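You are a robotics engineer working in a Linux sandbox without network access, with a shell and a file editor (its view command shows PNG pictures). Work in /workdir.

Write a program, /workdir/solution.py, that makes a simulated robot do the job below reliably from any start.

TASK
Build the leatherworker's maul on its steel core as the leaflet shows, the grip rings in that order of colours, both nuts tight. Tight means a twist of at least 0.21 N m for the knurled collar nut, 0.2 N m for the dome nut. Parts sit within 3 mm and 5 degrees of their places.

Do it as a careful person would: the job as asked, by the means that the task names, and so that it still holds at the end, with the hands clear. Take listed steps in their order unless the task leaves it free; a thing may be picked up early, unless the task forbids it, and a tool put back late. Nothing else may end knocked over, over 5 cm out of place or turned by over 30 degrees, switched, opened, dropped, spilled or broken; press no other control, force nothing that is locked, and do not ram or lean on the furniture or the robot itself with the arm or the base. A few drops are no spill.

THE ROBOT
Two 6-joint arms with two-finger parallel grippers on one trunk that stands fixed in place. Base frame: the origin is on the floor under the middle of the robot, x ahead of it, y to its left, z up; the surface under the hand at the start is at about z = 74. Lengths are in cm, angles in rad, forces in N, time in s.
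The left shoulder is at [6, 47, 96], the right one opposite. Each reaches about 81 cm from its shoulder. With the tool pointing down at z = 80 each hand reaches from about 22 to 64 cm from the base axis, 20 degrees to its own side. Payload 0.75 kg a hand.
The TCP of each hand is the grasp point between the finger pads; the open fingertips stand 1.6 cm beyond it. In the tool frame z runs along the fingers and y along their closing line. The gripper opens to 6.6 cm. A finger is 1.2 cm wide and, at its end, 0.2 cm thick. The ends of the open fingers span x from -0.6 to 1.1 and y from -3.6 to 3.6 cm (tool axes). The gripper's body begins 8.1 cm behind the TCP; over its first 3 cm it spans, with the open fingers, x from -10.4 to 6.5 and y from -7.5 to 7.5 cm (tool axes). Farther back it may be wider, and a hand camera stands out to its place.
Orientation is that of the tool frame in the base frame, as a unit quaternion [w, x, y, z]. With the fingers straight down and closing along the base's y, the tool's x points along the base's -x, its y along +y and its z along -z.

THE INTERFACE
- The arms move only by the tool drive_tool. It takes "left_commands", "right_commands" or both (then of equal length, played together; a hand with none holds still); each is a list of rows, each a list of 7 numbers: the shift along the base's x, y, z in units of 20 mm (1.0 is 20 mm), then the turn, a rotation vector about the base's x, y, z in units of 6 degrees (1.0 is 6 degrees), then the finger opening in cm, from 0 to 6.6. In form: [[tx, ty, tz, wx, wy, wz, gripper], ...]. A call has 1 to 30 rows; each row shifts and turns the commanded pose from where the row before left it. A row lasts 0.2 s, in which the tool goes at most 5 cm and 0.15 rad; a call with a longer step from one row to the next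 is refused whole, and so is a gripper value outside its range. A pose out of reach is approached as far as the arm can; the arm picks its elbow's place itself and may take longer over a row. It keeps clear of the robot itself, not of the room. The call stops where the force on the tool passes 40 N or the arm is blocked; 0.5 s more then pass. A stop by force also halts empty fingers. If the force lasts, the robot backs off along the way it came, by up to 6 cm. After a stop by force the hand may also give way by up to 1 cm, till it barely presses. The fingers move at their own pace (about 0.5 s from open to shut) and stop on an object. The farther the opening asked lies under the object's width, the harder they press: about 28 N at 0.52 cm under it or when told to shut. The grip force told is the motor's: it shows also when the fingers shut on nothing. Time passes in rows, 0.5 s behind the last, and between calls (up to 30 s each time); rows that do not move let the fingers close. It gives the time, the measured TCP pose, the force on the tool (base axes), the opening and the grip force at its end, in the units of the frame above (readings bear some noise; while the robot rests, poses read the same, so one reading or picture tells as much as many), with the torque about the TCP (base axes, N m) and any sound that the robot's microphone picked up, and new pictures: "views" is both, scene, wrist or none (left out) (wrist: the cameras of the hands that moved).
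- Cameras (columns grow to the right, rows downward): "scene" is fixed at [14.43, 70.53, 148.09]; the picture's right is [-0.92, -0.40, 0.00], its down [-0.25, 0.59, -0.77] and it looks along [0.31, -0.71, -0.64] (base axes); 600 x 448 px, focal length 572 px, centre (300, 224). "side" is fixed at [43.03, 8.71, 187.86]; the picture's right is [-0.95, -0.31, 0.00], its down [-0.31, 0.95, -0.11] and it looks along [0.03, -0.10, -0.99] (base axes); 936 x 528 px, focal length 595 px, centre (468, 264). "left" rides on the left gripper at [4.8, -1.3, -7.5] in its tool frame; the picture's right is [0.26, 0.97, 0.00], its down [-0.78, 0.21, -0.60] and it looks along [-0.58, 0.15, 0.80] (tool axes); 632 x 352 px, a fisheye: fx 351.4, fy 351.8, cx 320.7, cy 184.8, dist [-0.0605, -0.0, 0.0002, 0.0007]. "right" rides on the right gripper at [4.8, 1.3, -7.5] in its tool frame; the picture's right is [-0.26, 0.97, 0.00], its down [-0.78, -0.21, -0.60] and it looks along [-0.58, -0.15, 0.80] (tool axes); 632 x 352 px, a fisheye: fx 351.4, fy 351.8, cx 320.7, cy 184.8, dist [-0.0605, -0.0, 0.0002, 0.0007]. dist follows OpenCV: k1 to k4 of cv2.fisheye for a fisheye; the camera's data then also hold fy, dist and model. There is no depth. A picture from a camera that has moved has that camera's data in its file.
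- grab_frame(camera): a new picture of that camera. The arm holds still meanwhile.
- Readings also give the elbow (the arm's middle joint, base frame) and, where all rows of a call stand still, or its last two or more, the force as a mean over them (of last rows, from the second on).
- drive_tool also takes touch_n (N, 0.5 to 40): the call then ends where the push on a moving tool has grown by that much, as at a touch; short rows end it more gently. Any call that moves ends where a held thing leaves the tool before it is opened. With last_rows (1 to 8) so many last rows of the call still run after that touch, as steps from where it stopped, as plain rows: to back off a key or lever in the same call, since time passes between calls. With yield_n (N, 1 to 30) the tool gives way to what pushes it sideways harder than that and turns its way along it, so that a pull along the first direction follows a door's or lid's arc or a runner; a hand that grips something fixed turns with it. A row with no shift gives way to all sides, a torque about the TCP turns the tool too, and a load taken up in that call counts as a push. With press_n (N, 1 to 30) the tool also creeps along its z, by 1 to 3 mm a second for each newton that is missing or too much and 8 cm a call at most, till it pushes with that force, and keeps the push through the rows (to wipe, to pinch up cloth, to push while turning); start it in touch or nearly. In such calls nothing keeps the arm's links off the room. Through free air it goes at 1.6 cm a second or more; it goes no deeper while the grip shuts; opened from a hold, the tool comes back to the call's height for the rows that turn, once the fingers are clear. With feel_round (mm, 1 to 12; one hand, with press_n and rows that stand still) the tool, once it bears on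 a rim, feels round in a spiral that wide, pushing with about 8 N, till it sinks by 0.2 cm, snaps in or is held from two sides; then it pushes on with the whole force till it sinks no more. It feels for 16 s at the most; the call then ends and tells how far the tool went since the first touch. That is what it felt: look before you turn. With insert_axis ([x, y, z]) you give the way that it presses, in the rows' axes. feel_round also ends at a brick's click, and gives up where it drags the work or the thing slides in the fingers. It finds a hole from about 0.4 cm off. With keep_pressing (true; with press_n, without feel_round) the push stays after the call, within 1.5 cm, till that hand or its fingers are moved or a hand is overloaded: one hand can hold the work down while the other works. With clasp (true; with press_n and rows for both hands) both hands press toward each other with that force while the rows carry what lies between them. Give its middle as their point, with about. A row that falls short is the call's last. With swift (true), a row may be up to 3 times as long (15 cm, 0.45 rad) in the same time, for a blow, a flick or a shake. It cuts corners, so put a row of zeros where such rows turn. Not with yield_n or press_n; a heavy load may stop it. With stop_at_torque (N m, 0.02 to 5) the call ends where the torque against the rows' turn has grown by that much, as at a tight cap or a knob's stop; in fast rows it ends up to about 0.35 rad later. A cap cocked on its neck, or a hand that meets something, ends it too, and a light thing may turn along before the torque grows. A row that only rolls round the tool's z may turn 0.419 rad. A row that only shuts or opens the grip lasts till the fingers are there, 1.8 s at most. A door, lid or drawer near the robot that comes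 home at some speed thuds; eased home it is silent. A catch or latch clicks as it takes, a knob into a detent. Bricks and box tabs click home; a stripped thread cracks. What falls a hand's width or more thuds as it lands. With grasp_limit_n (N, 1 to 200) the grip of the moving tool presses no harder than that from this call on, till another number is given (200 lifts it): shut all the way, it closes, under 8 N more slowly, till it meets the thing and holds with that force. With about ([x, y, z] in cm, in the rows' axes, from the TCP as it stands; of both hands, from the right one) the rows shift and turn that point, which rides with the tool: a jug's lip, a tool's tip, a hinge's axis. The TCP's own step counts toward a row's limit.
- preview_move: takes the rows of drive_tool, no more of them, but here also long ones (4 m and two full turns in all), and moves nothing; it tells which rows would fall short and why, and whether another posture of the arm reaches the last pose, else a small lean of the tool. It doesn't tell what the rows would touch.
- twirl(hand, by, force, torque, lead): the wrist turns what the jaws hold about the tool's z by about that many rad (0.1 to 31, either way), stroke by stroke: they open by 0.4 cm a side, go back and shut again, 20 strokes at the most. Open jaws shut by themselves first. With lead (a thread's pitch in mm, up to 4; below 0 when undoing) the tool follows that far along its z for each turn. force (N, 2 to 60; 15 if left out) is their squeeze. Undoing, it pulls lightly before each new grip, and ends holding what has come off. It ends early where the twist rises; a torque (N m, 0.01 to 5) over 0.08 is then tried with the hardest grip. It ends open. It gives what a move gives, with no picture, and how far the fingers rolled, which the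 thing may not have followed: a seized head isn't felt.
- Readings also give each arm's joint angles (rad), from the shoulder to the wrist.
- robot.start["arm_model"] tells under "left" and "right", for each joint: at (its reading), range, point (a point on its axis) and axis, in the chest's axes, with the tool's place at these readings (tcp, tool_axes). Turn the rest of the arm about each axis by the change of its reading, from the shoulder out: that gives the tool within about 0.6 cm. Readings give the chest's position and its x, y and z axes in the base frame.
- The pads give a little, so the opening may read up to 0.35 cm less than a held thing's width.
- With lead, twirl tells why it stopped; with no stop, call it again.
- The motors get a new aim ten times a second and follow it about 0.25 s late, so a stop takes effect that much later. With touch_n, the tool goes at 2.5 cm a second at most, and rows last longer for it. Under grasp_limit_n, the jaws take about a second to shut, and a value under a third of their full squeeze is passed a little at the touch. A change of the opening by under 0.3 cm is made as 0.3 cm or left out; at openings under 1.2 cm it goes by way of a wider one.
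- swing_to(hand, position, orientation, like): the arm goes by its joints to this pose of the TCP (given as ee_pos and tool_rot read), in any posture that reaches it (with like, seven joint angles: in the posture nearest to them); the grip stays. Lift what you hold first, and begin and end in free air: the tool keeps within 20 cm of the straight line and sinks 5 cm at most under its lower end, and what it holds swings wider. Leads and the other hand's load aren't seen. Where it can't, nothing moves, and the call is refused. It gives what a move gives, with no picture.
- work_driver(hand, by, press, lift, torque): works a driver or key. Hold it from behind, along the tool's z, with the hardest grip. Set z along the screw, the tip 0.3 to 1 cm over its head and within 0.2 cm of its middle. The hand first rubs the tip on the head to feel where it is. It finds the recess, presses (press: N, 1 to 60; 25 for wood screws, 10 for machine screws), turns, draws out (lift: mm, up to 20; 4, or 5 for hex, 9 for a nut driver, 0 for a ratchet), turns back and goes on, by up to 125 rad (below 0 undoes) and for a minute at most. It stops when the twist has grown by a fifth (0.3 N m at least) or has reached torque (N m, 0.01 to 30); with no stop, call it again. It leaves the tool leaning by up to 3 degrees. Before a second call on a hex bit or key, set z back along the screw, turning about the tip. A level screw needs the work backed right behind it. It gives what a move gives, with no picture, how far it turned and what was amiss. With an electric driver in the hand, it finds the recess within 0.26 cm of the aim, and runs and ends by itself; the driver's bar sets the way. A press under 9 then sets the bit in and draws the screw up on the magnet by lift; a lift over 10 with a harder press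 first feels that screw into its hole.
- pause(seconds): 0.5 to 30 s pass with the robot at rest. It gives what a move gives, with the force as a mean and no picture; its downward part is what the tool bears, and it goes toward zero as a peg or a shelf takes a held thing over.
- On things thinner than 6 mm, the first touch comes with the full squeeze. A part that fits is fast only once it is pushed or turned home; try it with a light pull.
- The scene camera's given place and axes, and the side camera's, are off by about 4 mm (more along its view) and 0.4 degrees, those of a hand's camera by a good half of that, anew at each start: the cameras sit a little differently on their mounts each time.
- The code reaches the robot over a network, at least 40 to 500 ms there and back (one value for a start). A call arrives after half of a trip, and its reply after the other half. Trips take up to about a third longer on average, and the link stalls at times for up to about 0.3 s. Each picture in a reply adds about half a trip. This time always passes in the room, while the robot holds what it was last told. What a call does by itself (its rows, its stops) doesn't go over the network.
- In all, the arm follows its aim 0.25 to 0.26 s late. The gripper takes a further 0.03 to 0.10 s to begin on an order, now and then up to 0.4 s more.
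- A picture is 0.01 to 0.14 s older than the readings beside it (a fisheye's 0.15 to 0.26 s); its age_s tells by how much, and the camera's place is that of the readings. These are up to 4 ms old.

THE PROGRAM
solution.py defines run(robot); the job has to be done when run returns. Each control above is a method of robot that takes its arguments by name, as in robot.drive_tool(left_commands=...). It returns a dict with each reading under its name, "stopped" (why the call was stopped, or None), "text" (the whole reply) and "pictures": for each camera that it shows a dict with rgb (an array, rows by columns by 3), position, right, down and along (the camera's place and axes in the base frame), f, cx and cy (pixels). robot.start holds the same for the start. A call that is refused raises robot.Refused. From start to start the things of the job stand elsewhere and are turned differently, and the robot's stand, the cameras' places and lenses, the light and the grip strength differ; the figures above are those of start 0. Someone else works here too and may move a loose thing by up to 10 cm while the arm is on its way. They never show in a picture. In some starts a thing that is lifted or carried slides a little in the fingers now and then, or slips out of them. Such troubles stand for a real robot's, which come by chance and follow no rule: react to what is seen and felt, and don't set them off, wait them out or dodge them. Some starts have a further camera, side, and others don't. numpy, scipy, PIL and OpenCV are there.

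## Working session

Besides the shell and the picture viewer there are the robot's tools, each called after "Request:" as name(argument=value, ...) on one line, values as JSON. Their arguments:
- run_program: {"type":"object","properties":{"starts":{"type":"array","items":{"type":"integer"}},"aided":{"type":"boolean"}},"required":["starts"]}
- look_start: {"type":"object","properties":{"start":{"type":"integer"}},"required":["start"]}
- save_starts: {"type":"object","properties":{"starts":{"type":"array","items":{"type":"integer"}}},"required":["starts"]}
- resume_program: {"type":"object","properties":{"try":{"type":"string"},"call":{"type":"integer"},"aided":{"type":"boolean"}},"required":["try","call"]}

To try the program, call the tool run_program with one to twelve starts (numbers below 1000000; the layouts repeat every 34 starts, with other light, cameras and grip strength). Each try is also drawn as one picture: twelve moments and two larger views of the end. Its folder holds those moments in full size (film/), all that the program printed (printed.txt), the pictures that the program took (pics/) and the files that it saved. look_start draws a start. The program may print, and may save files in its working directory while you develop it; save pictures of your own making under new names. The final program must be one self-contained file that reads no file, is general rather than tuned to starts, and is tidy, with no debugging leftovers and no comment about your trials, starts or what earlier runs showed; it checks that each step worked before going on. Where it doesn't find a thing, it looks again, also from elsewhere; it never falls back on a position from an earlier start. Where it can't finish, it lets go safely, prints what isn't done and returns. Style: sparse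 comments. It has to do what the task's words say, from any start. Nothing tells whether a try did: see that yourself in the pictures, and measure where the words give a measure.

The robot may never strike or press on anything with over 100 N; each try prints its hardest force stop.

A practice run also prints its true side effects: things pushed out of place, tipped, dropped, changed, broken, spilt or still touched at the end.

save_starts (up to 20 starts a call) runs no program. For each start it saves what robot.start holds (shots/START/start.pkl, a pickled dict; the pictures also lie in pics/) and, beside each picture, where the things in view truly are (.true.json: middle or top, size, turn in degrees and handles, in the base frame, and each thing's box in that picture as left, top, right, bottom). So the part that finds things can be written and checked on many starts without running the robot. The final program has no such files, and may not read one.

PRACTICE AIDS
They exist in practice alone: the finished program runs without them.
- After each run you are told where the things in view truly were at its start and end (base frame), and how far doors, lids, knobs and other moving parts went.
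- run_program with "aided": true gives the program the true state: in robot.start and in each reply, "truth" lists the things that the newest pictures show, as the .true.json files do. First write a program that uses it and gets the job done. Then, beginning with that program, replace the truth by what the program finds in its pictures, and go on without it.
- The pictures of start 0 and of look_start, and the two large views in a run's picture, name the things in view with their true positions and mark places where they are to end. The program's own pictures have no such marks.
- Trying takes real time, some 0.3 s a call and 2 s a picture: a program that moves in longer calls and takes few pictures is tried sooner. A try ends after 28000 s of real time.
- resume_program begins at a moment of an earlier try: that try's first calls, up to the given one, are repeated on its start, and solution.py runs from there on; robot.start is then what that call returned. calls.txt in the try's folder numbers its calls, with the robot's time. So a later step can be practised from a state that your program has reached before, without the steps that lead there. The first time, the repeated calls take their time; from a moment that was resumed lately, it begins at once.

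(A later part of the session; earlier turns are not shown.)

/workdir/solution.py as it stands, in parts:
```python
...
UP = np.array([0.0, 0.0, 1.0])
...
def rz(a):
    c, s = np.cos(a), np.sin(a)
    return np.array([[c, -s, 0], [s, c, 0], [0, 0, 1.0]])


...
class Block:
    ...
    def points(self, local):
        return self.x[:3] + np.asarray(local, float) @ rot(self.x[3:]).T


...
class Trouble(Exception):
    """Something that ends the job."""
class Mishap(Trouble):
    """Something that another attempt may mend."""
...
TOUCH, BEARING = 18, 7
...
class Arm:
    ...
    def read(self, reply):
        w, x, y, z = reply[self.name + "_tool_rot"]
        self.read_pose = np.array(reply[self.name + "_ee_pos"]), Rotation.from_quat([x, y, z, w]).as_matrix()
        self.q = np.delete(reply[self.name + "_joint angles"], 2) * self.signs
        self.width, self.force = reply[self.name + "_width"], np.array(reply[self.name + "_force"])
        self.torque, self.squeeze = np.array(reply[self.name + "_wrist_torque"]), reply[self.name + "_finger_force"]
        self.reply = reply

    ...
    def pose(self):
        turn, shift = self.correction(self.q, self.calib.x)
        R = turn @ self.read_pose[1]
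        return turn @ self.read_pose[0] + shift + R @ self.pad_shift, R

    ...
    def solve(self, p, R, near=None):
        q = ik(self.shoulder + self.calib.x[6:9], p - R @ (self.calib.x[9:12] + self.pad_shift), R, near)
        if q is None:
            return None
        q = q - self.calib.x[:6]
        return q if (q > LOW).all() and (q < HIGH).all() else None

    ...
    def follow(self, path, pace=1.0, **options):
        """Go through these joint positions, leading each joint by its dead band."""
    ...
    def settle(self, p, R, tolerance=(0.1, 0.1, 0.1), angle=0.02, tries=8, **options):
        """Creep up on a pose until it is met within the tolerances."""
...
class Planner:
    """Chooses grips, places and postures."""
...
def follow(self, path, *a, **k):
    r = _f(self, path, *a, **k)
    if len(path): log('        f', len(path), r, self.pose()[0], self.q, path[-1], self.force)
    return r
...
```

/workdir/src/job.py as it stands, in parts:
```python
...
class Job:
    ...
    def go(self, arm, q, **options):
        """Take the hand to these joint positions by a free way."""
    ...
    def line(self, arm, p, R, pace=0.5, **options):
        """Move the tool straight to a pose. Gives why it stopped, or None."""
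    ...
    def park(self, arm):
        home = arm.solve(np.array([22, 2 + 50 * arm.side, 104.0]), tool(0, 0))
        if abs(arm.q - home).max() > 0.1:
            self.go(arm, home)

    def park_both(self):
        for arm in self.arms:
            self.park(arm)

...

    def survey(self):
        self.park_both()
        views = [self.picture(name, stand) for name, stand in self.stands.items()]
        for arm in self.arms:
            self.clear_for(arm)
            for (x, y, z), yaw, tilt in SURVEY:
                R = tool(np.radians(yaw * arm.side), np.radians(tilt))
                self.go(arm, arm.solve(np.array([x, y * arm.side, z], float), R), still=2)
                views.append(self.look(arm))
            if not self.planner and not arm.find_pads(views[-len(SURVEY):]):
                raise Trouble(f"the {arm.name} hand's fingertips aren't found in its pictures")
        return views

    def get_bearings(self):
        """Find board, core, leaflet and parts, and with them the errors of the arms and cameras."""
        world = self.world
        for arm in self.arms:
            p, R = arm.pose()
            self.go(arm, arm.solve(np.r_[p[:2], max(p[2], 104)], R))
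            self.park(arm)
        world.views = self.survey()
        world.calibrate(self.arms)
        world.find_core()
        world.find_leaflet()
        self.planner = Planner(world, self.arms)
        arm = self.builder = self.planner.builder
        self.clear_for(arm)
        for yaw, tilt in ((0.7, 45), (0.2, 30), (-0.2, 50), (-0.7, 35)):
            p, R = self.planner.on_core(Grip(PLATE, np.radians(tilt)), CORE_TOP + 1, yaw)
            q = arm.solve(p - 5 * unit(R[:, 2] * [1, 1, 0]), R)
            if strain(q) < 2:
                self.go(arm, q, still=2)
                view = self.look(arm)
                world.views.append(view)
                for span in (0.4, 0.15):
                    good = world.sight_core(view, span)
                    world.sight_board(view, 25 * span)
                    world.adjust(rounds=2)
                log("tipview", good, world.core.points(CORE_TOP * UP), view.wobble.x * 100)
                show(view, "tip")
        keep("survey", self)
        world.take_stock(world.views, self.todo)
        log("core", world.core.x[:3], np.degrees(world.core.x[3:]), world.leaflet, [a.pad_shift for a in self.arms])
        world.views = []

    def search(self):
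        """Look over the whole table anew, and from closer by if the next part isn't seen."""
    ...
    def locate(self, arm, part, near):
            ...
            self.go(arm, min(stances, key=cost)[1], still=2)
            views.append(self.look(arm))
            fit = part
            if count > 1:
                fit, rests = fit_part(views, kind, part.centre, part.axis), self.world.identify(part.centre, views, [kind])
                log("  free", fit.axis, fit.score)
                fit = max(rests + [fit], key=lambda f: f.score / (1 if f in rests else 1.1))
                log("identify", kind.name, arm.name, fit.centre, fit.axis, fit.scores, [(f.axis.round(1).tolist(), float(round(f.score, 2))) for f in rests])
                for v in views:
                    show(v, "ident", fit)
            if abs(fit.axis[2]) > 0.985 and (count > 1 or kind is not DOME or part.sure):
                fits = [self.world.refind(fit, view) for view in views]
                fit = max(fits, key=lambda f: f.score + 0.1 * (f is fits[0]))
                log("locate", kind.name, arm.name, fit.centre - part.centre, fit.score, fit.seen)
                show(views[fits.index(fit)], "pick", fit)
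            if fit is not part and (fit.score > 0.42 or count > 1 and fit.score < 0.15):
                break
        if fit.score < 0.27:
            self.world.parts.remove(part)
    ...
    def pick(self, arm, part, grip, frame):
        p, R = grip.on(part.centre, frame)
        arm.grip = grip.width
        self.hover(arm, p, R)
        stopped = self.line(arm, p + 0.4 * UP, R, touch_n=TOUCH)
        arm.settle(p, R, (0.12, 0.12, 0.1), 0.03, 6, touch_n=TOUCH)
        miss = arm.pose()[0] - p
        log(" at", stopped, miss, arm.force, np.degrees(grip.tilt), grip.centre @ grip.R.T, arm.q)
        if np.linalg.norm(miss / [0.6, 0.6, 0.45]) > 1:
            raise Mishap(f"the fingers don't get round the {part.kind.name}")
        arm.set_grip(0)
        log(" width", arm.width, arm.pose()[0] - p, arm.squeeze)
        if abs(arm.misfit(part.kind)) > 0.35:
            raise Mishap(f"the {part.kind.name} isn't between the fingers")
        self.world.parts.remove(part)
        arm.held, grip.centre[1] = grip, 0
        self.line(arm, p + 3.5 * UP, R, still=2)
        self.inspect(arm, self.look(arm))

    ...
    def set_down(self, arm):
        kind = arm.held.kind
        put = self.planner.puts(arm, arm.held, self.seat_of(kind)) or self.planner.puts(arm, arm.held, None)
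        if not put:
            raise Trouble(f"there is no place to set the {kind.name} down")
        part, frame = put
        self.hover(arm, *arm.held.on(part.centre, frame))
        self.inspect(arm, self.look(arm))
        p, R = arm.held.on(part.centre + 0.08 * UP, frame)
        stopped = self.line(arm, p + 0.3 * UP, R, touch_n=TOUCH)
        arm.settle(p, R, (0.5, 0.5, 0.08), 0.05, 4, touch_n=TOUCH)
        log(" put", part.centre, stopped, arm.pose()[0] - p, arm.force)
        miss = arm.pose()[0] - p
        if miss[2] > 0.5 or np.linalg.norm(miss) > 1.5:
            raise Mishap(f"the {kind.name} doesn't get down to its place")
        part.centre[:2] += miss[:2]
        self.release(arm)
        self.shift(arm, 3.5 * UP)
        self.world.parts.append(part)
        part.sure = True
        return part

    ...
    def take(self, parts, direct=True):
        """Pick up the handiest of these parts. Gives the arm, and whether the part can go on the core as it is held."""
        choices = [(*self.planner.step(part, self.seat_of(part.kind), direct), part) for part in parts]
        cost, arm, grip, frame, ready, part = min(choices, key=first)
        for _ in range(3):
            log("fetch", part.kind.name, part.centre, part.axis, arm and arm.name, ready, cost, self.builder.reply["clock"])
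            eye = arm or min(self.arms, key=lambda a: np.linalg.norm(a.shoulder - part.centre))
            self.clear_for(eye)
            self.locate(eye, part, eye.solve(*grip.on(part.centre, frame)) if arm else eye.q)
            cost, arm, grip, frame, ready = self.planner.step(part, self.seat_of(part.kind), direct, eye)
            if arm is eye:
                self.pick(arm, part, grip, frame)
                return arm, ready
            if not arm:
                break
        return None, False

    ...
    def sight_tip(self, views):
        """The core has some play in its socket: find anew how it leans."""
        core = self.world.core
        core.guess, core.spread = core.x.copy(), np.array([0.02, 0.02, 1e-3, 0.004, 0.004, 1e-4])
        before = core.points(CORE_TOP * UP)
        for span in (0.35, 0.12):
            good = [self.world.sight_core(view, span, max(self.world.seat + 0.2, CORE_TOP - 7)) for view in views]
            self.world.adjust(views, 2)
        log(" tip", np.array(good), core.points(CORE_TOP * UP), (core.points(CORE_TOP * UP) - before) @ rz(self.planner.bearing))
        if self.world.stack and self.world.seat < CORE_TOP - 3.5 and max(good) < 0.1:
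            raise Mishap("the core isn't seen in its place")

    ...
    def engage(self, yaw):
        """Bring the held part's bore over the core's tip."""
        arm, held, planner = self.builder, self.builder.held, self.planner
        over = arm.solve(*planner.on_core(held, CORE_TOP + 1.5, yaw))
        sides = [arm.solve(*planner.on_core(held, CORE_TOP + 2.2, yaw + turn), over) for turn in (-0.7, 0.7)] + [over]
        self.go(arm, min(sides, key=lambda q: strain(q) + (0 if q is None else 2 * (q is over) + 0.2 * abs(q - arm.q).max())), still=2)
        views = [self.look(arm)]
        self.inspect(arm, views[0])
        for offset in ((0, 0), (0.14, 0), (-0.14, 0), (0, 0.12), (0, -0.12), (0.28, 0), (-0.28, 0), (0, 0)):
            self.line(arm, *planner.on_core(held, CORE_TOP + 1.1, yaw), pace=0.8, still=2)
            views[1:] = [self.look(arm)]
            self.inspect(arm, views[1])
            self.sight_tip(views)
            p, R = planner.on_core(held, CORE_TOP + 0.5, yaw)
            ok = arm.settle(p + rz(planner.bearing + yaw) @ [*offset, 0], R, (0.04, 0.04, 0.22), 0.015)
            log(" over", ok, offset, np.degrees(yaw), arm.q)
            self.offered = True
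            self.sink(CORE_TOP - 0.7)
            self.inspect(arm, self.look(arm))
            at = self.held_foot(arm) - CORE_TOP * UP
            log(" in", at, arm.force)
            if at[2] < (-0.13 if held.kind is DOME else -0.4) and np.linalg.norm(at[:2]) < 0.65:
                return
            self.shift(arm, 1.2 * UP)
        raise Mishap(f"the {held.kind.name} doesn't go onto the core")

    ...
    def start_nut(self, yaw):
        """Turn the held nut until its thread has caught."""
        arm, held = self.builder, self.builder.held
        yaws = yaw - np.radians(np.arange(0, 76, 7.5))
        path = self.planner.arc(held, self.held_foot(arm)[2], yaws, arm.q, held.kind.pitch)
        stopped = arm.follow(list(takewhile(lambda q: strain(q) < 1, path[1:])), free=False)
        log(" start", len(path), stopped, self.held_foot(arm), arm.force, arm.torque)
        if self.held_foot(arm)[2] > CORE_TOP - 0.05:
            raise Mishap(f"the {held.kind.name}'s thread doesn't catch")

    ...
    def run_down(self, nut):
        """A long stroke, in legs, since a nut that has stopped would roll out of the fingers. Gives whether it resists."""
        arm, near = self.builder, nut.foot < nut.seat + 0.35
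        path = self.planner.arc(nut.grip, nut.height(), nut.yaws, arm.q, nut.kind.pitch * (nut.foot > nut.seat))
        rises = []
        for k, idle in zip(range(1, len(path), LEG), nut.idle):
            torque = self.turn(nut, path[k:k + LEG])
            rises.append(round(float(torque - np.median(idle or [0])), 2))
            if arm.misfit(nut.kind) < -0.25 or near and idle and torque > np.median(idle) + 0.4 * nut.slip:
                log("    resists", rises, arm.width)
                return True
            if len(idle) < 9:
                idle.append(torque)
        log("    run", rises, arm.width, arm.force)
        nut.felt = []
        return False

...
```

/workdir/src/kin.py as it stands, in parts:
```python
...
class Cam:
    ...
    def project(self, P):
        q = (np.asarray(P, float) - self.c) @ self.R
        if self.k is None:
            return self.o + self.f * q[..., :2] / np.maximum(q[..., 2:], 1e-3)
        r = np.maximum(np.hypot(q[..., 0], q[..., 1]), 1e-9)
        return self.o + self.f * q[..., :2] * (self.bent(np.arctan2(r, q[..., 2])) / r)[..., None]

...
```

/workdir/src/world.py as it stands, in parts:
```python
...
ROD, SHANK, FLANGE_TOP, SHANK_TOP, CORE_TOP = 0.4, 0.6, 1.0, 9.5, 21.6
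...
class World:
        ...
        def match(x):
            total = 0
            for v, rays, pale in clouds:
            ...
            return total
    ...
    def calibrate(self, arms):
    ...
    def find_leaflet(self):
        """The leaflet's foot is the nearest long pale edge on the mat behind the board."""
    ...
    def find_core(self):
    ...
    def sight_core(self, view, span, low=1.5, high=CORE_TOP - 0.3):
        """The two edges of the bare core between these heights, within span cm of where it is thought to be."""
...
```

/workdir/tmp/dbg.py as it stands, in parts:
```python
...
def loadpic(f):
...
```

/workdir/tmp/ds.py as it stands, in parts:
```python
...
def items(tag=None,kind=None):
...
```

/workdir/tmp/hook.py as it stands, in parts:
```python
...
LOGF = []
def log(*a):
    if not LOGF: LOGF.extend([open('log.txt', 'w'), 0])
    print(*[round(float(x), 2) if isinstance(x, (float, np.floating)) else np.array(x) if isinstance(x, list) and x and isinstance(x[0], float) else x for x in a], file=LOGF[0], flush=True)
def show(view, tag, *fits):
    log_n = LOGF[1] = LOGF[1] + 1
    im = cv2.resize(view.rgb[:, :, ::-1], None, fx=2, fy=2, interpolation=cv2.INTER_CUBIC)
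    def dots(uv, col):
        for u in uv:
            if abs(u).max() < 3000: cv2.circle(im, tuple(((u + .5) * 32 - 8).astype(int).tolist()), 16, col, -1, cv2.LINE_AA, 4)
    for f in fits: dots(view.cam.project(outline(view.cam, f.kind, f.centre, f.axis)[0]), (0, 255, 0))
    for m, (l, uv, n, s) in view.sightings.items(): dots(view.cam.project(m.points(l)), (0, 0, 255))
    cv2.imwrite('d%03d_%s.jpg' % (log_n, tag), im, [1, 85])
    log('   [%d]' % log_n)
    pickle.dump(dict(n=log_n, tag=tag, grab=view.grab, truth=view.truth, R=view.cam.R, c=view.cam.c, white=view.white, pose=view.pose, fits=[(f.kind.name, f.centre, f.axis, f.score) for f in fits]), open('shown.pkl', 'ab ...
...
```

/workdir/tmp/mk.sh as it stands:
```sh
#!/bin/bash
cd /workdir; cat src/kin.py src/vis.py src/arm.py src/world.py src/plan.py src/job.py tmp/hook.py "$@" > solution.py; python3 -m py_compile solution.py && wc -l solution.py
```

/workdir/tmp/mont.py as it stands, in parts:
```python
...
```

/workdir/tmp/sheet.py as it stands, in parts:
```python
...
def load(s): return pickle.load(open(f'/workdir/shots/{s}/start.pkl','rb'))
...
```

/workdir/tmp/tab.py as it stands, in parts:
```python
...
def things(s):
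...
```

Request:
run_program(starts=[128,162,196,111], aided=true)

```text
start 128: the program ran to its end; ended at 276 s after 115 calls; force stops 0; side effects: none; picture: runs/026_start128/film.png
truly, at the start (base frame, cm): maul head middle [38.0, 4.6, 76.8], turned -88.0 degrees; head plate middle [47.4, -10.7, 75.6], turned -139.0 degrees; leather grip ring middle [52.0, -35.8, 75.7], turned -166.0 degrees; leather grip ring middle [53.3, 29.1, 75.7], turned -75.0 degrees; leather grip ring middle [60.1, -37.9, 75.7], turned 84.0 degrees; leather grip ring middle [56.8, 22.4, 75.7], turned 30.0 degrees; leather grip ring middle [43.4, 20.0, 75.4], turned -68.0 degrees; leather grip ring middle [71.6, -39.7, 75.7], turned -50.0 degrees; leather grip ring middle [62.7, 27.3, 75.7], turned -4.0 degrees; leather grip ring middle [63.7, -13.9, 75.7], turned -59.0 degrees; leather grip ring middle [58.0, 11.7, 75.7], turned 22.0 degrees; brass pommel middle [57.7, -24.5, 75.6], turned -67.0 degrees; knurled collar nut middle [54.5, -17.1, 75.9], turned -17.0 degrees; dome nut middle [64.5, -3.6, 76.2], turned 97.0 degrees; maul core middle [56.0, -8.5, 86.0], turned -90.0 degrees; maul board middle [58.0, -8.5, 74.9], turned -90.0 degrees
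truly, at the end (base frame, cm): maul head middle [38.0, 4.6, 76.8], turned -88.0 degrees; head plate middle [47.4, -10.7, 75.6], turned -139.0 degrees; leather grip ring middle [52.0, -35.8, 75.7], turned -166.0 degrees; leather grip ring middle [53.3, 29.1, 75.7], turned -75.0 degrees; leather grip ring middle [60.1, -37.9, 75.7], turned 84.0 degrees; leather grip ring middle [56.8, 22.4, 75.7], turned 31.0 degrees; leather grip ring middle [43.4, 20.0, 75.4], turned -68.0 degrees; leather grip ring middle [71.6, -39.7, 75.7], turned -50.0 degrees; leather grip ring middle [62.7, 27.3, 75.7], turned -4.0 degrees; leather grip ring middle [63.7, -13.9, 75.7], turned -59.0 degrees; leather grip ring middle [58.0, 11.7, 75.7], turned 22.0 degrees; brass pommel middle [57.7, -24.5, 75.6], turned -67.0 degrees; knurled collar nut middle [54.5, -17.1, 75.9], turned -17.0 degrees; dome nut middle [48.8, -26.5, 76.2], turned 87.0 degrees; balm tin middle [47.5, 59.6, 74.8], turned -85.0 degrees; brown mailer right inner wall middle [47.7, 69.2, 74.1], turned to 0.0 degrees (shut 90.0, open 0.0)
truly, parts that move: brown mailer right inner wall turns from 90 (shut) to 0 (open) degrees: 0 at the start, 0 to 0 on the way, 0 at the end
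The maul is built and both nuts are tight.

start 162: the program ran to its end; ended at 153 s after 70 calls; force stops 0; side effects: none; picture: runs/026_start162/film.png
truly, at the start (base frame, cm): maul head middle [38.0, 4.6, 76.8], turned -88.0 degrees; head plate middle [47.4, -10.7, 75.6], turned -139.0 degrees; leather grip ring middle [52.0, -35.8, 75.7], turned -166.0 degrees; leather grip ring middle [53.3, 29.1, 75.7], turned -75.0 degrees; leather grip ring middle [60.1, -37.9, 75.7], turned 84.0 degrees; leather grip ring middle [56.8, 22.4, 75.7], turned 30.0 degrees; leather grip ring middle [43.4, 20.0, 75.4], turned -68.0 degrees; leather grip ring middle [71.6, -39.7, 75.7], turned -50.0 degrees; leather grip ring middle [62.7, 27.3, 75.7], turned -4.0 degrees; leather grip ring middle [63.7, -13.9, 75.7], turned -59.0 degrees; leather grip ring middle [58.0, 11.7, 75.7], turned 22.0 degrees; brass pommel middle [57.7, -24.5, 75.6], turned -67.0 degrees; knurled collar nut middle [54.5, -17.1, 75.9], turned -17.0 degrees; dome nut middle [64.5, -3.6, 76.2], turned 97.0 degrees; maul core middle [56.0, -8.5, 86.0], turned -90.0 degrees; maul board middle [58.0, -8.5, 74.9], turned -90.0 degrees
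truly, at the end (base frame, cm): maul head middle [38.0, 4.6, 76.8], turned -88.0 degrees; head plate middle [47.4, -10.7, 75.6], turned -139.0 degrees; leather grip ring middle [52.0, -35.8, 75.7], turned -166.0 degrees; leather grip ring middle [53.3, 29.1, 75.7], turned -75.0 degrees; leather grip ring middle [60.1, -37.9, 75.7], turned 84.0 degrees; leather grip ring middle [56.8, 22.4, 75.7], turned 30.0 degrees; leather grip ring middle [43.4, 20.0, 75.4], turned -68.0 degrees; leather grip ring middle [71.6, -39.7, 75.7], turned -50.0 degrees; leather grip ring middle [62.7, 27.3, 75.7], turned -4.0 degrees; leather grip ring middle [63.7, -13.9, 75.7], turned -59.0 degrees; leather grip ring middle [58.0, 11.7, 75.7], turned 22.0 degrees; brass pommel middle [57.7, -24.5, 75.6], turned -67.0 degrees; knurled collar nut middle [54.5, -17.1, 75.9], turned -17.0 degrees; dome nut middle [48.5, -24.5, 76.2], turned 96.0 degrees; balm tin middle [47.5, 59.6, 74.8], turned -85.0 degrees; brown mailer right inner wall middle [47.7, 69.2, 74.1], turned to 0.0 degrees (shut 90.0, open 0.0)
truly, parts that move: brown mailer right inner wall turns from 90 (shut) to 0 (open) degrees: 0 at the start, 0 to 0 on the way, 0 at the end
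The maul is built and both nuts are tight.

start 196: the program ran to its end; ended at 179 s after 70 calls; force stops 0; side effects: none; picture: runs/026_start196/film.png
truly, at the start (base frame, cm): maul head middle [38.0, 4.6, 76.8], turned -88.0 degrees; head plate middle [47.4, -10.7, 75.6], turned -139.0 degrees; leather grip ring middle [52.0, -35.8, 75.7], turned -166.0 degrees; leather grip ring middle [53.3, 29.1, 75.7], turned -75.0 degrees; leather grip ring middle [60.1, -37.9, 75.7], turned 84.0 degrees; leather grip ring middle [56.8, 22.4, 75.7], turned 30.0 degrees; leather grip ring middle [43.4, 20.0, 75.4], turned -68.0 degrees; leather grip ring middle [71.6, -39.7, 75.7], turned -50.0 degrees; leather grip ring middle [62.7, 27.3, 75.7], turned -4.0 degrees; leather grip ring middle [63.7, -13.9, 75.7], turned -59.0 degrees; leather grip ring middle [58.0, 11.7, 75.7], turned 22.0 degrees; brass pommel middle [57.7, -24.5, 75.6], turned -67.0 degrees; knurled collar nut middle [54.5, -17.1, 75.9], turned -17.0 degrees; dome nut middle [64.5, -3.6, 76.2], turned 97.0 degrees; maul core middle [56.0, -8.5, 86.0], turned -90.0 degrees; maul board middle [58.0, -8.5, 74.9], turned -90.0 degrees
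truly, at the end (base frame, cm): maul head middle [38.0, 4.6, 76.8], turned -88.0 degrees; head plate middle [47.4, -10.7, 75.6], turned -139.0 degrees; leather grip ring middle [52.0, -35.8, 75.7], turned -166.0 degrees; leather grip ring middle [53.3, 29.1, 75.7], turned -75.0 degrees; leather grip ring middle [60.1, -37.9, 75.7], turned 84.0 degrees; leather grip ring middle [56.8, 22.4, 75.7], turned 31.0 degrees; leather grip ring middle [43.4, 20.0, 75.4], turned -68.0 degrees; leather grip ring middle [71.6, -39.7, 75.7], turned -50.0 degrees; leather grip ring middle [62.7, 27.3, 75.7], turned -4.0 degrees; leather grip ring middle [63.7, -13.9, 75.7], turned -59.0 degrees; leather grip ring middle [58.0, 11.7, 75.7], turned 22.0 degrees; brass pommel middle [57.7, -24.5, 75.6], turned -67.0 degrees; knurled collar nut middle [54.5, -17.1, 75.9], turned -17.0 degrees; dome nut middle [38.6, -6.1, 75.0], turned 104.0 degrees; balm tin middle [47.5, 59.6, 74.8], turned -85.0 degrees; brown mailer right inner wall middle [47.7, 69.2, 74.1], turned to 0.0 degrees (shut 90.0, open 0.0)
truly, parts that move: brown mailer right inner wall turns from 90 (shut) to 0 (open) degrees: 0 at the start, 0 to 0 on the way, 0 at the end
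The maul is built and both nuts are tight.

start 111: the program ran to its end; ended at 153 s after 64 calls; force stops 0; side effects: none; picture: runs/026_start111/film.png
truly, at the start (base frame, cm): maul head middle [60.4, -23.5, 78.5], turned 166.0 degrees; head plate middle [54.3, 4.4, 75.6], turned -73.0 degrees; leather grip ring middle [43.4, -25.4, 75.4], turned 87.0 degrees; leather grip ring middle [46.7, 22.2, 75.7], turned 163.0 degrees; leather grip ring middle [64.7, -41.2, 75.7], turned 120.0 degrees; leather grip ring middle [61.7, 25.1, 75.5], turned 20.0 degrees; leather grip ring middle [53.7, 19.4, 75.7], turned -93.0 degrees; leather grip ring middle [62.4, -9.6, 75.7], turned -170.0 degrees; leather grip ring middle [46.6, 16.5, 75.7], turned 163.0 degrees; leather grip ring middle [43.4, -17.9, 75.4], turned -178.0 degrees; leather grip ring middle [60.5, 7.0, 75.7], turned 94.0 degrees; brass pommel middle [71.1, -44.4, 75.6], turned -87.0 degrees; knurled collar nut middle [48.2, -22.1, 75.9], turned 2.0 degrees; dome nut middle [51.6, -31.3, 76.2], turned -146.0 degrees; maul core middle [56.0, -13.5, 86.0], turned -90.0 degrees; maul board middle [58.0, -13.5, 74.9], turned -90.0 degrees
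truly, at the end (base frame, cm): maul head middle [60.4, -23.5, 78.5], turned 166.0 degrees; head plate middle [54.3, 4.4, 75.6], turned -73.0 degrees; leather grip ring middle [43.4, -25.4, 75.4], turned 87.0 degrees; leather grip ring middle [46.7, 22.2, 75.7], turned 163.0 degrees; leather grip ring middle [64.7, -41.2, 75.7], turned 120.0 degrees; leather grip ring middle [61.7, 25.1, 75.5], turned 20.0 degrees; leather grip ring middle [53.7, 19.4, 75.7], turned -93.0 degrees; leather grip ring middle [38.8, -9.6, 74.5], turned 165.0 degrees; leather grip ring middle [46.6, 16.5, 75.7], turned 163.0 degrees; leather grip ring middle [43.4, -17.9, 75.4], turned -178.0 degrees; leather grip ring middle [60.5, 7.0, 75.7], turned 94.0 degrees; brass pommel middle [71.1, -44.4, 75.6], turned -87.0 degrees; knurled collar nut middle [48.2, -22.1, 75.9], turned 2.0 degrees; dome nut middle [51.6, -31.3, 76.2], turned -146.0 degrees; balm tin middle [47.5, 54.6, 74.8], turned -85.0 degrees; brown mailer right front ear middle [38.5, 73.6, 74.1], turned to -0.0 degrees (shut 90.0, open 0.0)
truly, parts that move: brown mailer right front ear turns from 90 (shut) to 0 (open) degrees: -0 at the start, -0 to -0 on the way, -0 at the end; brown mailer right inner wall turns from 90 (shut) to 0 (open) degrees: 0 at the start, 0 to 0 on the way, 0 at the end
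The maul is built and both nuts are tight.
```

```bash
cd /workdir; for s in 128 196; do echo "=== $s"; grep -v '^   \[\|  stock' runs/026_start$s/log.txt | sed -n '/^core/,$p' | grep -v "File \|^    raise\|^    self\.\|Traceback\|~~" | awk '/Mishap:/{m=1} /^fetch/{m=0} !m||/Mishap/' | cut -c1-200 | head -90; done
```

```text
=== 128
core [56.06 -8.42 75.2 ] [-0.32 -0.05  0.  ] 77.77 [array([-0.3 ,  0.12, -0.35]), array([0.06, 0.01, 0.37])]
fetch dome nut [64.54 -3.46 76.25] [0. 0. 1.] right False 9.9 78.2
        f 2 None [ 57.02 -14.74  85.26] [ 0.47  0.72  1.31  0.5   0.7  -0.97] [ 0.47  0.72  1.31  0.49  0.71 -0.96] [0.5 0.4 1.7]
      T [ 57.02 -14.74  85.26] [('core', [56.0, -8.5, 86.0], 0, -90.0), ('nut', [54.5, -17.1, 75.9], 0, -17.0)]
        f 2 None [51.28 -5.08 85.62] [ 0.87  0.76  1.22 -0.6   0.75  1.  ] [ 0.88  0.77  1.22 -0.61  0.76  1.01] [1.1 2.8 2.2]
      T [51.28 -5.08 85.62] [('core', [56.0, -8.5, 86.0], 0, -90.0), ('plate', [47.4, -10.7, 75.6], 0, -139.0)]
  free [-0.02  0.05  1.  ] 0.66
identify dome nut right [64.57 -3.54 76.25] [-0.  0.  1.] [0.68 0.62] [([-0.0, 0.0, 1.0], 0.65)]
locate dome nut right [ 0.09 -0.01 -0.  ] 0.75 [1.]
        f 8 None [65.37 -4.72 80.73] [ 0.62  1.16  0.69  0.08  0.49 -0.16] [ 0.62  1.14  0.74  0.08  0.46 -0.16] [-0.2  0.6  0.8]
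        f 3 None [65.63 -4.79 78.84] [ 0.62  1.2   0.7   0.09  0.43 -0.16] [ 0.62  1.2   0.72  0.09  0.42 -0.18] [4.9 2.6 5.6]
        n [ 1.75 16.38  9.13 -4.36  1.28 -5.22] None [65.64 -4.93 78.86] [ 0.61  1.19  0.71  0.09  0.43 -0.15] [ 0.62  1.21  0.73  0.08  0.44 -0.18] [13.6  8.2 15.3]
 at None [0.44 0.05 1.68] [13.6  8.2 15.3] 47.5 [ 0.5   1.54 -0.93] [ 0.61  1.19  0.71  0.09  0.43 -0.15]
<run_path>.Mishap: the fingers don't get round the dome nut
fetch dome nut [64.5  -3.48 76.25] [ 0. -0.  1.] right False 10.02 199.0
        f 1 None [ 56.81 -14.79  85.23] [ 0.47  0.71  1.32  0.5   0.7  -0.96] [ 0.47  0.72  1.31  0.5   0.71 -0.96] [-5.5 -2.3  0.9]
      T [ 56.81 -14.79  85.23] [('core', [56.0, -8.5, 86.0], 0, -90.0), ('nut', [54.5, -17.1, 75.9], 0, -17.0)]
        f 2 None [51.09 -5.   85.4 ] [ 0.88  0.76  1.22 -0.6   0.76  1.  ] [ 0.88  0.76  1.22 -0.61  0.75  1.01] [ 0.4 -0.4  1.5]
      T [51.09 -5.   85.4 ] [('core', [56.0, -8.5, 86.0], 0, -90.0), ('plate', [47.4, -10.7, 75.6], 0, -139.0)]
  free [-0.    0.05  1.  ] 0.66
identify dome nut right [64.59 -3.55 76.25] [0. 0. 1.] [0.69 0.54] [([0.0, 0.0, 1.0], 0.62)]
locate dome nut right [0.16 0.05 0.  ] 0.76 [1.]
        f 7 None [65.13 -4.98 80.95] [ 0.62  1.13  0.74  0.08  0.47 -0.15] [ 0.62  1.14  0.74  0.08  0.47 -0.16] [-1.6 -1.   2.6]
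        f 3 None [65.28 -4.97 77.89] [ 0.62  1.2   0.72  0.09  0.42 -0.16] [ 0.62  1.21  0.71  0.09  0.43 -0.18] [-5.9 -3.8  3.1]
        n [  1.34   9.94   4.07  -3.62 -15.21  -6.38] None [65.28 -4.91 77.35] [ 0.62  1.21  0.72  0.1   0.4  -0.2 ] [ 0.62  1.21  0.72  0.09  0.4  -0.18] [3.7 2.1 3.2]
        n [-0.44  1.58  0.26  2.35  2.77  4.08] None [65.22 -4.93 77.19] [ 0.62  1.21  0.72  0.11  0.4  -0.18] [ 0.62  1.21  0.72  0.11  0.41 -0.18] [1.6 0.6 2.2]
 at None [-0.02  0.02  0.01] [1.6 0.6 2.2] 47.5 [ 0.5   1.54 -0.93] [ 0.62  1.21  0.72  0.11  0.4  -0.18]
 width 2.5 [-0.09  0.02 -0.14] 33.1
        f 4 None [65.09 -5.04 80.57] [ 0.62  1.14  0.74  0.09  0.47 -0.17] [ 0.62  1.14  0.74  0.08  0.47 -0.16] [ 5.4  4.9 -3.4]
      T [65.09 -5.04 80.57] [('nut', [65.4, -4.9, 79.8], 1, 107.0), ('ring', [63.7, -13.9, 75.7], 0, -59.0)]
 held [-0.07 -0.02  0.17] [ 0.08 -0.1  -0.09] 0.5 [0.73] 2.48 9 0
        f 7 None [ 63.31 -12.22  96.56] [ 0.56  0.61  1.34  0.13  0.15 -0.16] [ 0.55  0.6   1.36  0.13  0.14 -0.16] [ 5.8  3.4 -2. ]
  swing [ 0.52  0.51  1.88  0.22 -0.14 -0.19] [ 0.52  0.51  1.89  0.2  -0.15 -0.17] None
        f 1 None [ 48.75 -26.61  80.36] [ 0.5   0.46  2.18  0.26 -0.31 -0.18] [ 0.51  0.46  2.19  0.25 -0.31 -0.17] [ 2.7  2.  -3.6]
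      T [ 48.75 -26.61  80.36] [('nut', [49.1, -26.5, 79.5], 1, 88.0), ('pommel', [57.7, -24.5, 75.6], 0, -67.0)]
 held [-0.01 -0.    0.04] [ 0.27  0.07 -0.3 ] 0.6 [0.71] 2.48 9 0
        f 3 None [ 48.37 -26.69  77.15] [ 0.5   0.56  2.18  0.14 -0.4  -0.07] [ 0.5   0.56  2.18  0.17 -0.4  -0.09] [-2.9 -1.2  4.3]
        n [ 0.17  2.45 -1.41 -0.17  1.11 -0.42] None [ 48.43 -26.66  77.13] [ 0.5   0.56  2.18  0.14 -0.41 -0.07] [ 0.5   0.56  2.16  0.16 -0.4  -0.08] [-5.6 -4.3  4.7]
        n [ 0.29  1.75 -1.18  0.53  1.81  0.73] None [ 48.49 -26.66  77.1 ] [ 0.5   0.56  2.17  0.17 -0.4  -0.07] [ 0.5   0.56  2.16  0.17 -0.4  -0.07] [-6.  -3.   6.4]
 put [ 49.   -26.42  76.25] None [-0.1  -0.12  0.06] [-6.  -3.   6.4]
        f 3 None [ 48.53 -26.72  80.59] [ 0.5   0.45  2.19  0.2  -0.31 -0.11] [ 0.5   0.45  2.19  0.22 -0.31 -0.14] [ 3.1  1.4 -3.1]
        f 1 None [ 48.26 -28.26  82.65] [ 0.45  0.36  2.19  0.19 -0.15 -0.12] [ 0.45  0.36  2.19  0.17 -0.15 -0.11] [ 1.9  2.  -2.4]
  swing [ 0.38  0.19  2.2   0.09  0.14 -0.05] [ 0.37  0.19  2.2   0.14  0.14 -0.09] None
        f 1 None [ 21.78 -47.88 103.59] [-0.02 -0.65  2.23 -0.06  1.61 -0.02] [-0.03 -0.65  2.21 -0.06  1.61 -0.03] [ 0.4  1.  -1.4]
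END Thu Dec 31 19:19:37 2026 77.67
=== 196
core [56.27 -8.33 75.2 ] [-0.27 -0.01  0.  ] 77.95 [array([ 0.37,  0.  , -0.12]), array([-0.07, -0.18,  0.  ])]
fetch dome nut [64.7  -3.35 76.25] [0. 0. 1.] right False 11.06 89.6
        f 2 None [ 57.19 -14.66  85.37] [ 0.47  0.72  1.31  0.49  0.7  -0.95] [ 0.47  0.72  1.31  0.49  0.7  -0.95] [1.2 0.7 1.3]
      T [ 57.19 -14.66  85.37] [('core', [56.0, -8.5, 86.0], 0, -90.0), ('nut', [54.5, -17.1, 75.9], 0, -17.0)]
        f 2 None [51.16 -4.82 85.35] [ 0.88  0.77  1.22 -0.61  0.76  1.03] [ 0.88  0.77  1.21 -0.61  0.76  1.02] [0.5 1.  1.9]
      T [51.16 -4.82 85.35] [('core', [56.0, -8.5, 86.0], 0, -90.0), ('plate', [47.4, -10.7, 75.6], 0, -139.0)]
  free [0.07 0.06 1.  ] 0.57
identify dome nut right [64.71 -3.48 76.25] [0. 0. 1.] [0.54 0.51] [([0.0, 0.0, 1.0], 0.52)]
locate dome nut right [ 0.02 -0.11 -0.  ] 0.66 [1.]
        f 7 None [65.18 -4.93 80.53] [ 0.62  1.14  0.74  0.08  0.46 -0.15] [ 0.62  1.14  0.75  0.07  0.46 -0.15] [-1.8 -2.6  1.3]
        f 3 None [65.49 -4.93 78.18] [ 0.62  1.2   0.72  0.09  0.42 -0.17] [ 0.62  1.2   0.73  0.09  0.42 -0.16] [-6.1 -3.4  3. ]
        n [ 1.5  11.52  5.7  -2.41 -8.19 -0.69] None [65.31 -4.97 77.21] [ 0.62  1.21  0.72  0.09  0.41 -0.17] [ 0.62  1.2   0.72  0.09  0.4  -0.17] [-3.  -2.9  2.7]
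 at None [0.02 0.   0.03] [-3.  -2.9  2.7] 47.5 [ 0.5   1.54 -0.93] [ 0.62  1.21  0.72  0.09  0.41 -0.17]
 width 2.52 [ 0.01  0.02 -0.01] 22.4
        f 3 None [65.12 -4.93 80.45] [ 0.62  1.14  0.74  0.06  0.46 -0.14] [ 0.62  1.14  0.75  0.07  0.46 -0.15] [ 7.6  4.5 -4.4]
      T [65.12 -4.93 80.45] [('nut', [65.3, -4.8, 79.6], 0, 101.0), ('ring', [63.7, -13.9, 75.7], 0, -59.0)]
 held [ 0.03 -0.    0.01] [-0.12  0.12  0.13] 0.48 [0.73] 2.52 9 0
        f 9 None [34.04 -3.83 95.  ] [ 0.99  0.19  1.98  0.43  0.15 -0.3 ] [ 0.99  0.19  1.97  0.4   0.14 -0.27] [1.2 0.7 1.3]
  swing [ 0.98  0.39  1.99  0.99 -0.15 -0.84] [ 0.98  0.39  1.99  0.99 -0.15 -0.83] None
        f 2 None [38.65 -6.69 79.46] [ 0.98  0.58  2.    0.62 -0.29 -0.46] [ 0.98  0.57  2.    0.65 -0.29 -0.48] [-1.4 -1.6  1.4]
      T [38.65 -6.69 79.46] [('nut', [38.6, -6.4, 78.5], 2, 103.0), ('plate', [47.4, -10.7, 75.6], 0, -139.0)]
 held [-0.1   0.02 -0.18] [ 0.23 -0.67 -0.25] 0.47 [0.77] 2.52 9 0
        f 3 None [38.77 -6.64 76.58] [ 0.98  0.66  1.97  0.56 -0.31 -0.39] [ 0.98  0.66  1.97  0.54 -0.32 -0.36] [-2.5 -3.8  2.4]
        n [-0.21  3.51  0.56  1.04 10.88  1.75] None [38.55 -6.81 76.08] [ 0.98  0.66  1.96  0.58 -0.3  -0.38] [ 0.98  0.66  1.97  0.57 -0.3  -0.37] [-0.9 -2.4  5.3]
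        n [ 0.83  0.26 -0.91 -7.59 -9.21 -4.53] None [38.6  -6.6  76.13] [ 0.98  0.67  1.96  0.59 -0.3  -0.41] [ 0.98  0.66  1.95  0.57 -0.31 -0.39] [-1.9 -2.6  2.2]
        n [-0.22 -0.23  0.06 -2.01 -6.28 -0.53] None [38.62 -6.41 76.29] [ 0.98  0.67  1.96  0.57 -0.31 -0.41] [ 0.98  0.66  1.95  0.57 -0.32 -0.41] [-1.1 -1.2  2.7]
 put [39.   -6.33 75.05] None [-0.07  0.21  0.06] [-1.1 -1.2  2.7]
        f 3 None [38.63 -6.46 79.88] [ 0.98  0.56  1.97  0.76 -0.24 -0.61] [ 0.98  0.57  1.98  0.74 -0.25 -0.6 ] [ 1.4  2.7 -3.9]
        f 1 None [39.28 -7.48 81.74] [ 0.93  0.5   1.99  0.75 -0.14 -0.62] [ 0.93  0.5   1.99  0.71 -0.15 -0.58] [ 2.8  4.1 -2.8]
  swing [ 0.78  0.31  2.02  0.63  0.14 -0.54] [ 0.78  0.31  2.03  0.59  0.13 -0.49] None
        f 1 None [ 21.95 -47.93 103.82] [-0.02 -0.67  2.23 -0.07  1.6  -0.01] [-0.03 -0.67  2.23 -0.06  1.61 -0.01] [ 3.3 -0.7  1.2]
END Thu Dec 31 19:17:33 2026 42.21
```

```bash
cd /workdir && python3 - <<'EOF'
def sub(path, old, new, count=1):
    s=open(path).read(); assert s.count(old)==1,(path,old,s.count(old)); open(path,'w').write(s.replace(old,new))
J='src/job.py'
sub(J,'''    def survey(self):
        self.park_both()''','''    def survey(self, shift=(0, 0, 0)):
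        self.park_both()''')
sub(J,'''arm.solve(np.array([x, y * arm.side, z], float), R), still=2)''','''arm.solve(np.add([x, y * arm.side, z], shift), R), still=2)''')
sub(J,'''raise Trouble(f"the {arm.name} hand's fingertips''','''raise Mishap(f"the {arm.name} hand's fingertips''')
sub(J,'''    def get_bearings(self):
        """Find board, core, leaflet and parts, and with them the errors of the arms and cameras."""
        world = self.world
        for arm in self.arms:
            p, R = arm.pose()
            self.go(arm, arm.solve(np.r_[p[:2], max(p[2], 104)], R))
            self.park(arm)
        world.views = self.survey()
        world.calibrate(self.arms)
        world.find_core()
        world.find_leaflet()
        self.planner = Planner(world, self.arms)
''','''    def find_bench(self):
        """Find board, core and leaflet, and with them the errors of the arms and cameras."""
        world = self.world
        for shift in ((0, 0, 0), (-2, 0, 3), (2, 0, 3)):
            try:
                world.views += self.survey(shift)
                world.calibrate(self.arms)
                world.find_core()
                return world.find_leaflet()
            except Mishap as mishap:
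                log("MISHAP", traceback.format_exc(limit=-2))
                reason = mishap
        raise reason

    def get_bearings(self):
        """Survey the table, measure the core's tip from close by, and find the parts."""
        world = self.world
        for arm in self.arms:
            p, R = arm.pose()
            self.go(arm, arm.solve(np.r_[p[:2], max(p[2], 104)], R))
            self.park(arm)
        self.find_bench()
        self.planner = Planner(world, self.arms)
''')
sub(J,'''                    good = world.sight_core(view, span)
''','''                    world.sight_core(view, span)
''')
sub(J,'''log("tipview", good, world''','''log("tipview", world''')
sub(J,'''                for v in views:
                    show(v, "ident", fit)
''','''                show(views, "ident", fit)
''')
sub(J,'''        stopped = self.line(arm, p + 0.4 * UP, R, touch_n=TOUCH)
''','''        self.line(arm, p + 0.4 * UP, R, touch_n=TOUCH)
''')
sub(J,'''log(" at", stopped, miss''','''log(" at", miss''')
sub(J,'''        stopped = self.line(arm, p + 0.3 * UP, R, touch_n=TOUCH)
''','''        self.line(arm, p + 0.3 * UP, R, touch_n=TOUCH)
''')
sub(J,'''part.centre, stopped, arm.pose()''','''part.centre, arm.pose()''')
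sub(J,'''        cost, arm, grip, frame, ready, part = min(choices, key=first)''','''        _, arm, grip, frame, ready, part = min(choices, key=first)''')
sub(J,'''arm and arm.name, ready, cost, self''','''arm and arm.name, ready, min(choices, key=first)[0], self''')
sub(J,'''            cost, arm, grip, frame, ready = self.planner.step''','''            _, arm, grip, frame, ready = self.planner.step''')
sub(J,'''        before = core.points(CORE_TOP * UP)
''','')
sub(J,'''(core.points(CORE_TOP * UP) - before) @ rz(self.planner.bearing))''','''np.degrees(core.x - core.guess)[3:5])''')
sub(J,'''            ok = arm.settle(p + rz''','''            arm.settle(p + rz''')
sub(J,'''log(" over", ok, offset''','''log(" over", arm.pose()[0] - p, offset''')
sub(J,'''        stopped = arm.follow(list(takewhile''','''        arm.follow(list(takewhile''')
sub(J,'''len(path), stopped, self.held_foot''','''len(path), self.held_foot''')
sub(J,'''        rises = []
''','')
sub(J,'''            rises.append(round(float(torque - np.median(idle or [0])), 2))
''','''            log("    leg", torque - np.median(idle or [0]))
''')
sub(J,'''log("    resists", rises, arm.width)''','''log("    resists", arm.width)''')
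sub(J,'''log("    run", rises, arm.width''','''log("    run", arm.width''')
W='src/world.py'
for n in('board','core','leaflet'): sub(W,f'''raise Trouble("the {n} isn't found")''',f'''raise Mishap("the {n} isn't found")''')
sub('tmp/hook.py','''def log(*a):
''','''LEGS = []
def log(*a):
    if a[0] == '    leg': return LEGS.append(round(float(a[1]), 2))
    if a[0] in ('    run', '    resists'): a = (a[0], np.array(LEGS), *a[1:]); LEGS.clear()
''')
sub('tmp/hook.py','''    log_n = LOGF[1] =''','''    if isinstance(view, list): return [show(v, tag, *fits) for v in view]
    log_n = LOGF[1] =''')
EOF
cat > tmp/final.py <<'EOF'
import re,sys,ast
HEAD='''"""Build the leatherworker's maul: head, plate, collar nut, grip rings, pommel and dome nut onto the upright core.

Lengths are in cm and angles in rad, in the base frame.
"""
'''
out=HEAD
for f in 'kin vis arm world plan job'.split():
    out+=''.join(l for l in open(f'/workdir/src/{f}.py') if not re.match(r'\s+(log|show|keep)\(',l))
ast.parse(out)
open(sys.argv[1] if len(sys.argv)>1 else '/workdir/solution.py','w').write(out)
print(out.count('\n'),'lines; longest',max(map(len,out.split('\n'))))
EOF
python3 tmp/final.py tmp/tidy.py; python3 -m pyflakes tmp/tidy.py; python3 - <<'EOF'
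import ast,re
src=open('/workdir/tmp/tidy.py').read();T=ast.parse(src)
for f in ast.walk(T):
    if isinstance(f,ast.FunctionDef):
        st={n.id for n in ast.walk(f) if isinstance(n,ast.Name) and isinstance(n.ctx,ast.Store)}|{a.arg for a in f.args.args}
        ld={n.id for n in ast.walk(f) if isinstance(n,ast.Name) and isinstance(n.ctx,ast.Load)}
        if st-ld-{'_','self'}: print(f.name,st-ld-{'_','self'})
        if len(re.findall(r'\b'+f.name+r'\b',src))<2: print('unused def',f.name)
for n in T.body:
    if isinstance(n,ast.Assign):
        for t in ast.walk(n.targets[0]):
            if isinstance(t,ast.Name) and len(re.findall(r'\b'+t.id+r'\b',src))<2: print('unused const',t.id)
at={}
for n in ast.walk(T):
    if isinstance(n,ast.Attribute): at.setdefault(n.attr,set()).add(type(n.ctx).__name__)
print([a for a,c in at.items() if c=={'Store'}])
print([l for l in src.split('\n') if re.search(r'\b(log|show|keep|sounds|traceback)\b[(.]',l) and 'np.log' not in l])
EOF
```

```text
1869 lines; longest 135
camera {'q'}
['scores', 'seen']
['        self.light = log.mean(2)', '        if keep.sum() < 6:', '        share = np.linspace(0, 1, keep.sum())']
python3.13: No module named pyflakes
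```

```bash
cd /workdir && ls shots | head -50 | tr '\n' ' '; ls shots/3 shots/3/pics; python3 - <<'EOF'
import cv2,json,glob,numpy as np
ims=[]
for s in sorted(glob.glob('shots/*'),key=lambda s:int(s.split('/')[1]))[:36]:
    f=glob.glob(s+'/pics/*scene.png')[0];T=json.load(open(f[:-4]+'.true.json'));T=T.get('things',T) if isinstance(T,dict) else T
    b=[t for t in T if 'leaflet' in t['name']]
    if not b: continue
    k=[k for k in b[0] if 'box' in k][0];l,t,r,bo=[int(v) for v in b[0][k]]
    ims.append(cv2.resize(cv2.imread(f)[max(t,0):bo,max(l,0):r],(210,230),interpolation=cv2.INTER_CUBIC))
while len(ims)%7: ims.append(ims[0]*0)
cv2.imwrite('tmp/a.png',np.vstack([np.hstack(ims[i:i+7]) for i in range(0,len(ims),7)]));print(len(ims))
EOF
```

```text
0 1 10 100 11 12 123456 13 14 15 16 17 18 19 2 20 21 22 23 24 25 26 27 28 29 3 30 31 32 33 345 4 4242 5 54321 6 7 777777 8 9 900001 900002 900003 999 shots/3:
pics
start.pkl

shots/3/pics:
000_left.json
000_left.png
000_left.true.json
000_right.json
000_right.png
000_right.true.json
000_scene.json
000_scene.png
000_scene.true.json
000_side.json
000_side.png
000_side.true.jsonTraceback (most recent call last):
  File "<stdin>", line 10, in <module>
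    return _nx.concatenate(arrs, 0, dtype=dtype, casting=casting)
           ~~~~~~~~~~~~~~~^^^^^^^^^^^^^^^^^^^^^^^^^^^^^^^^^^^^^^^
ValueError: need at least one array to concatenate
```

View /workdir/tmp/a.png

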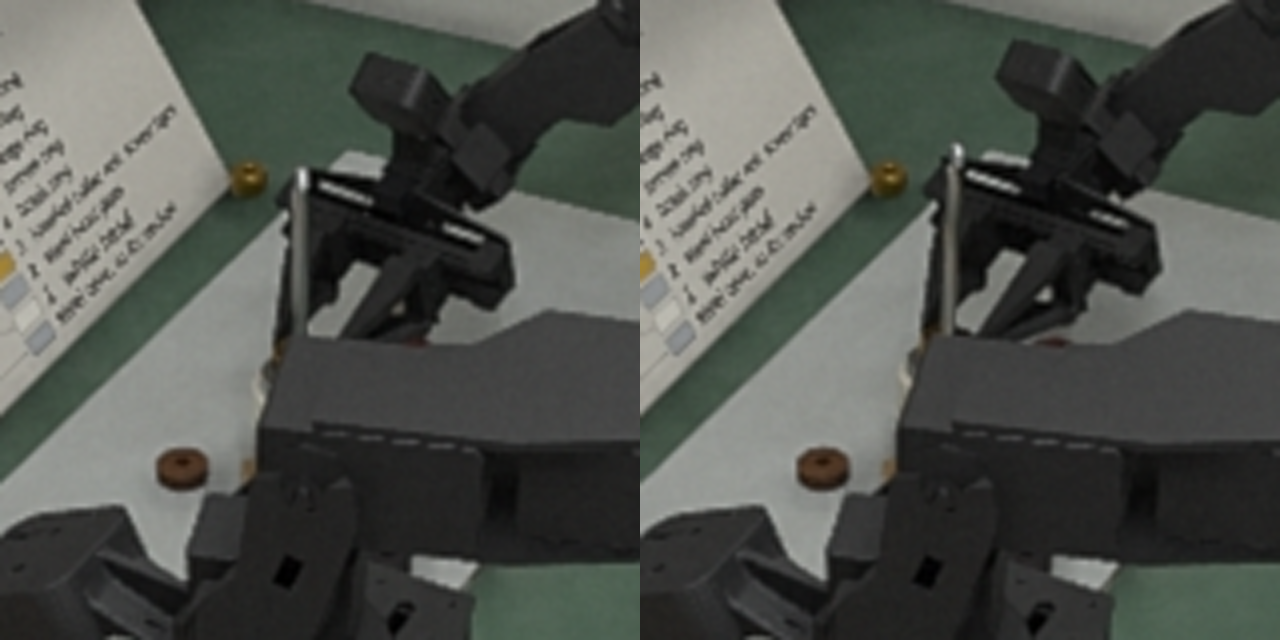

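```bash
cd /workdir && cat > tmp/t16.py <<'EOF'
exec(open('/workdir/tmp/dbg.py').read())
ims=[]
for s in list(range(34))+[123456]:
    pic=loadpic(f'shots/{s}/pics/000_scene.png');cam=Cam(pic);T=things(s)
    b=[t['centre'] for t in T if 'board' in t['name']] or [[55,-8,75]]
    u,v=cam.project(np.array([b[0][0]+28,b[0][1]-9,87])).astype(int)
    im=cv2.copyMakeBorder(pic['rgb'][:,:,::-1],100,100,100,100,0)[v+100-75:v+100+75,u+100-70:u+100+70]
    ims.append(cv2.resize(im,(224,240),interpolation=cv2.INTER_CUBIC))
cv2.imwrite('tmp/a.png',np.vstack([np.hstack(ims[i:i+7]) for i in range(0,len(ims),7)]))
EOF
python3 tmp/t16.py
```

```text
(no output)
```

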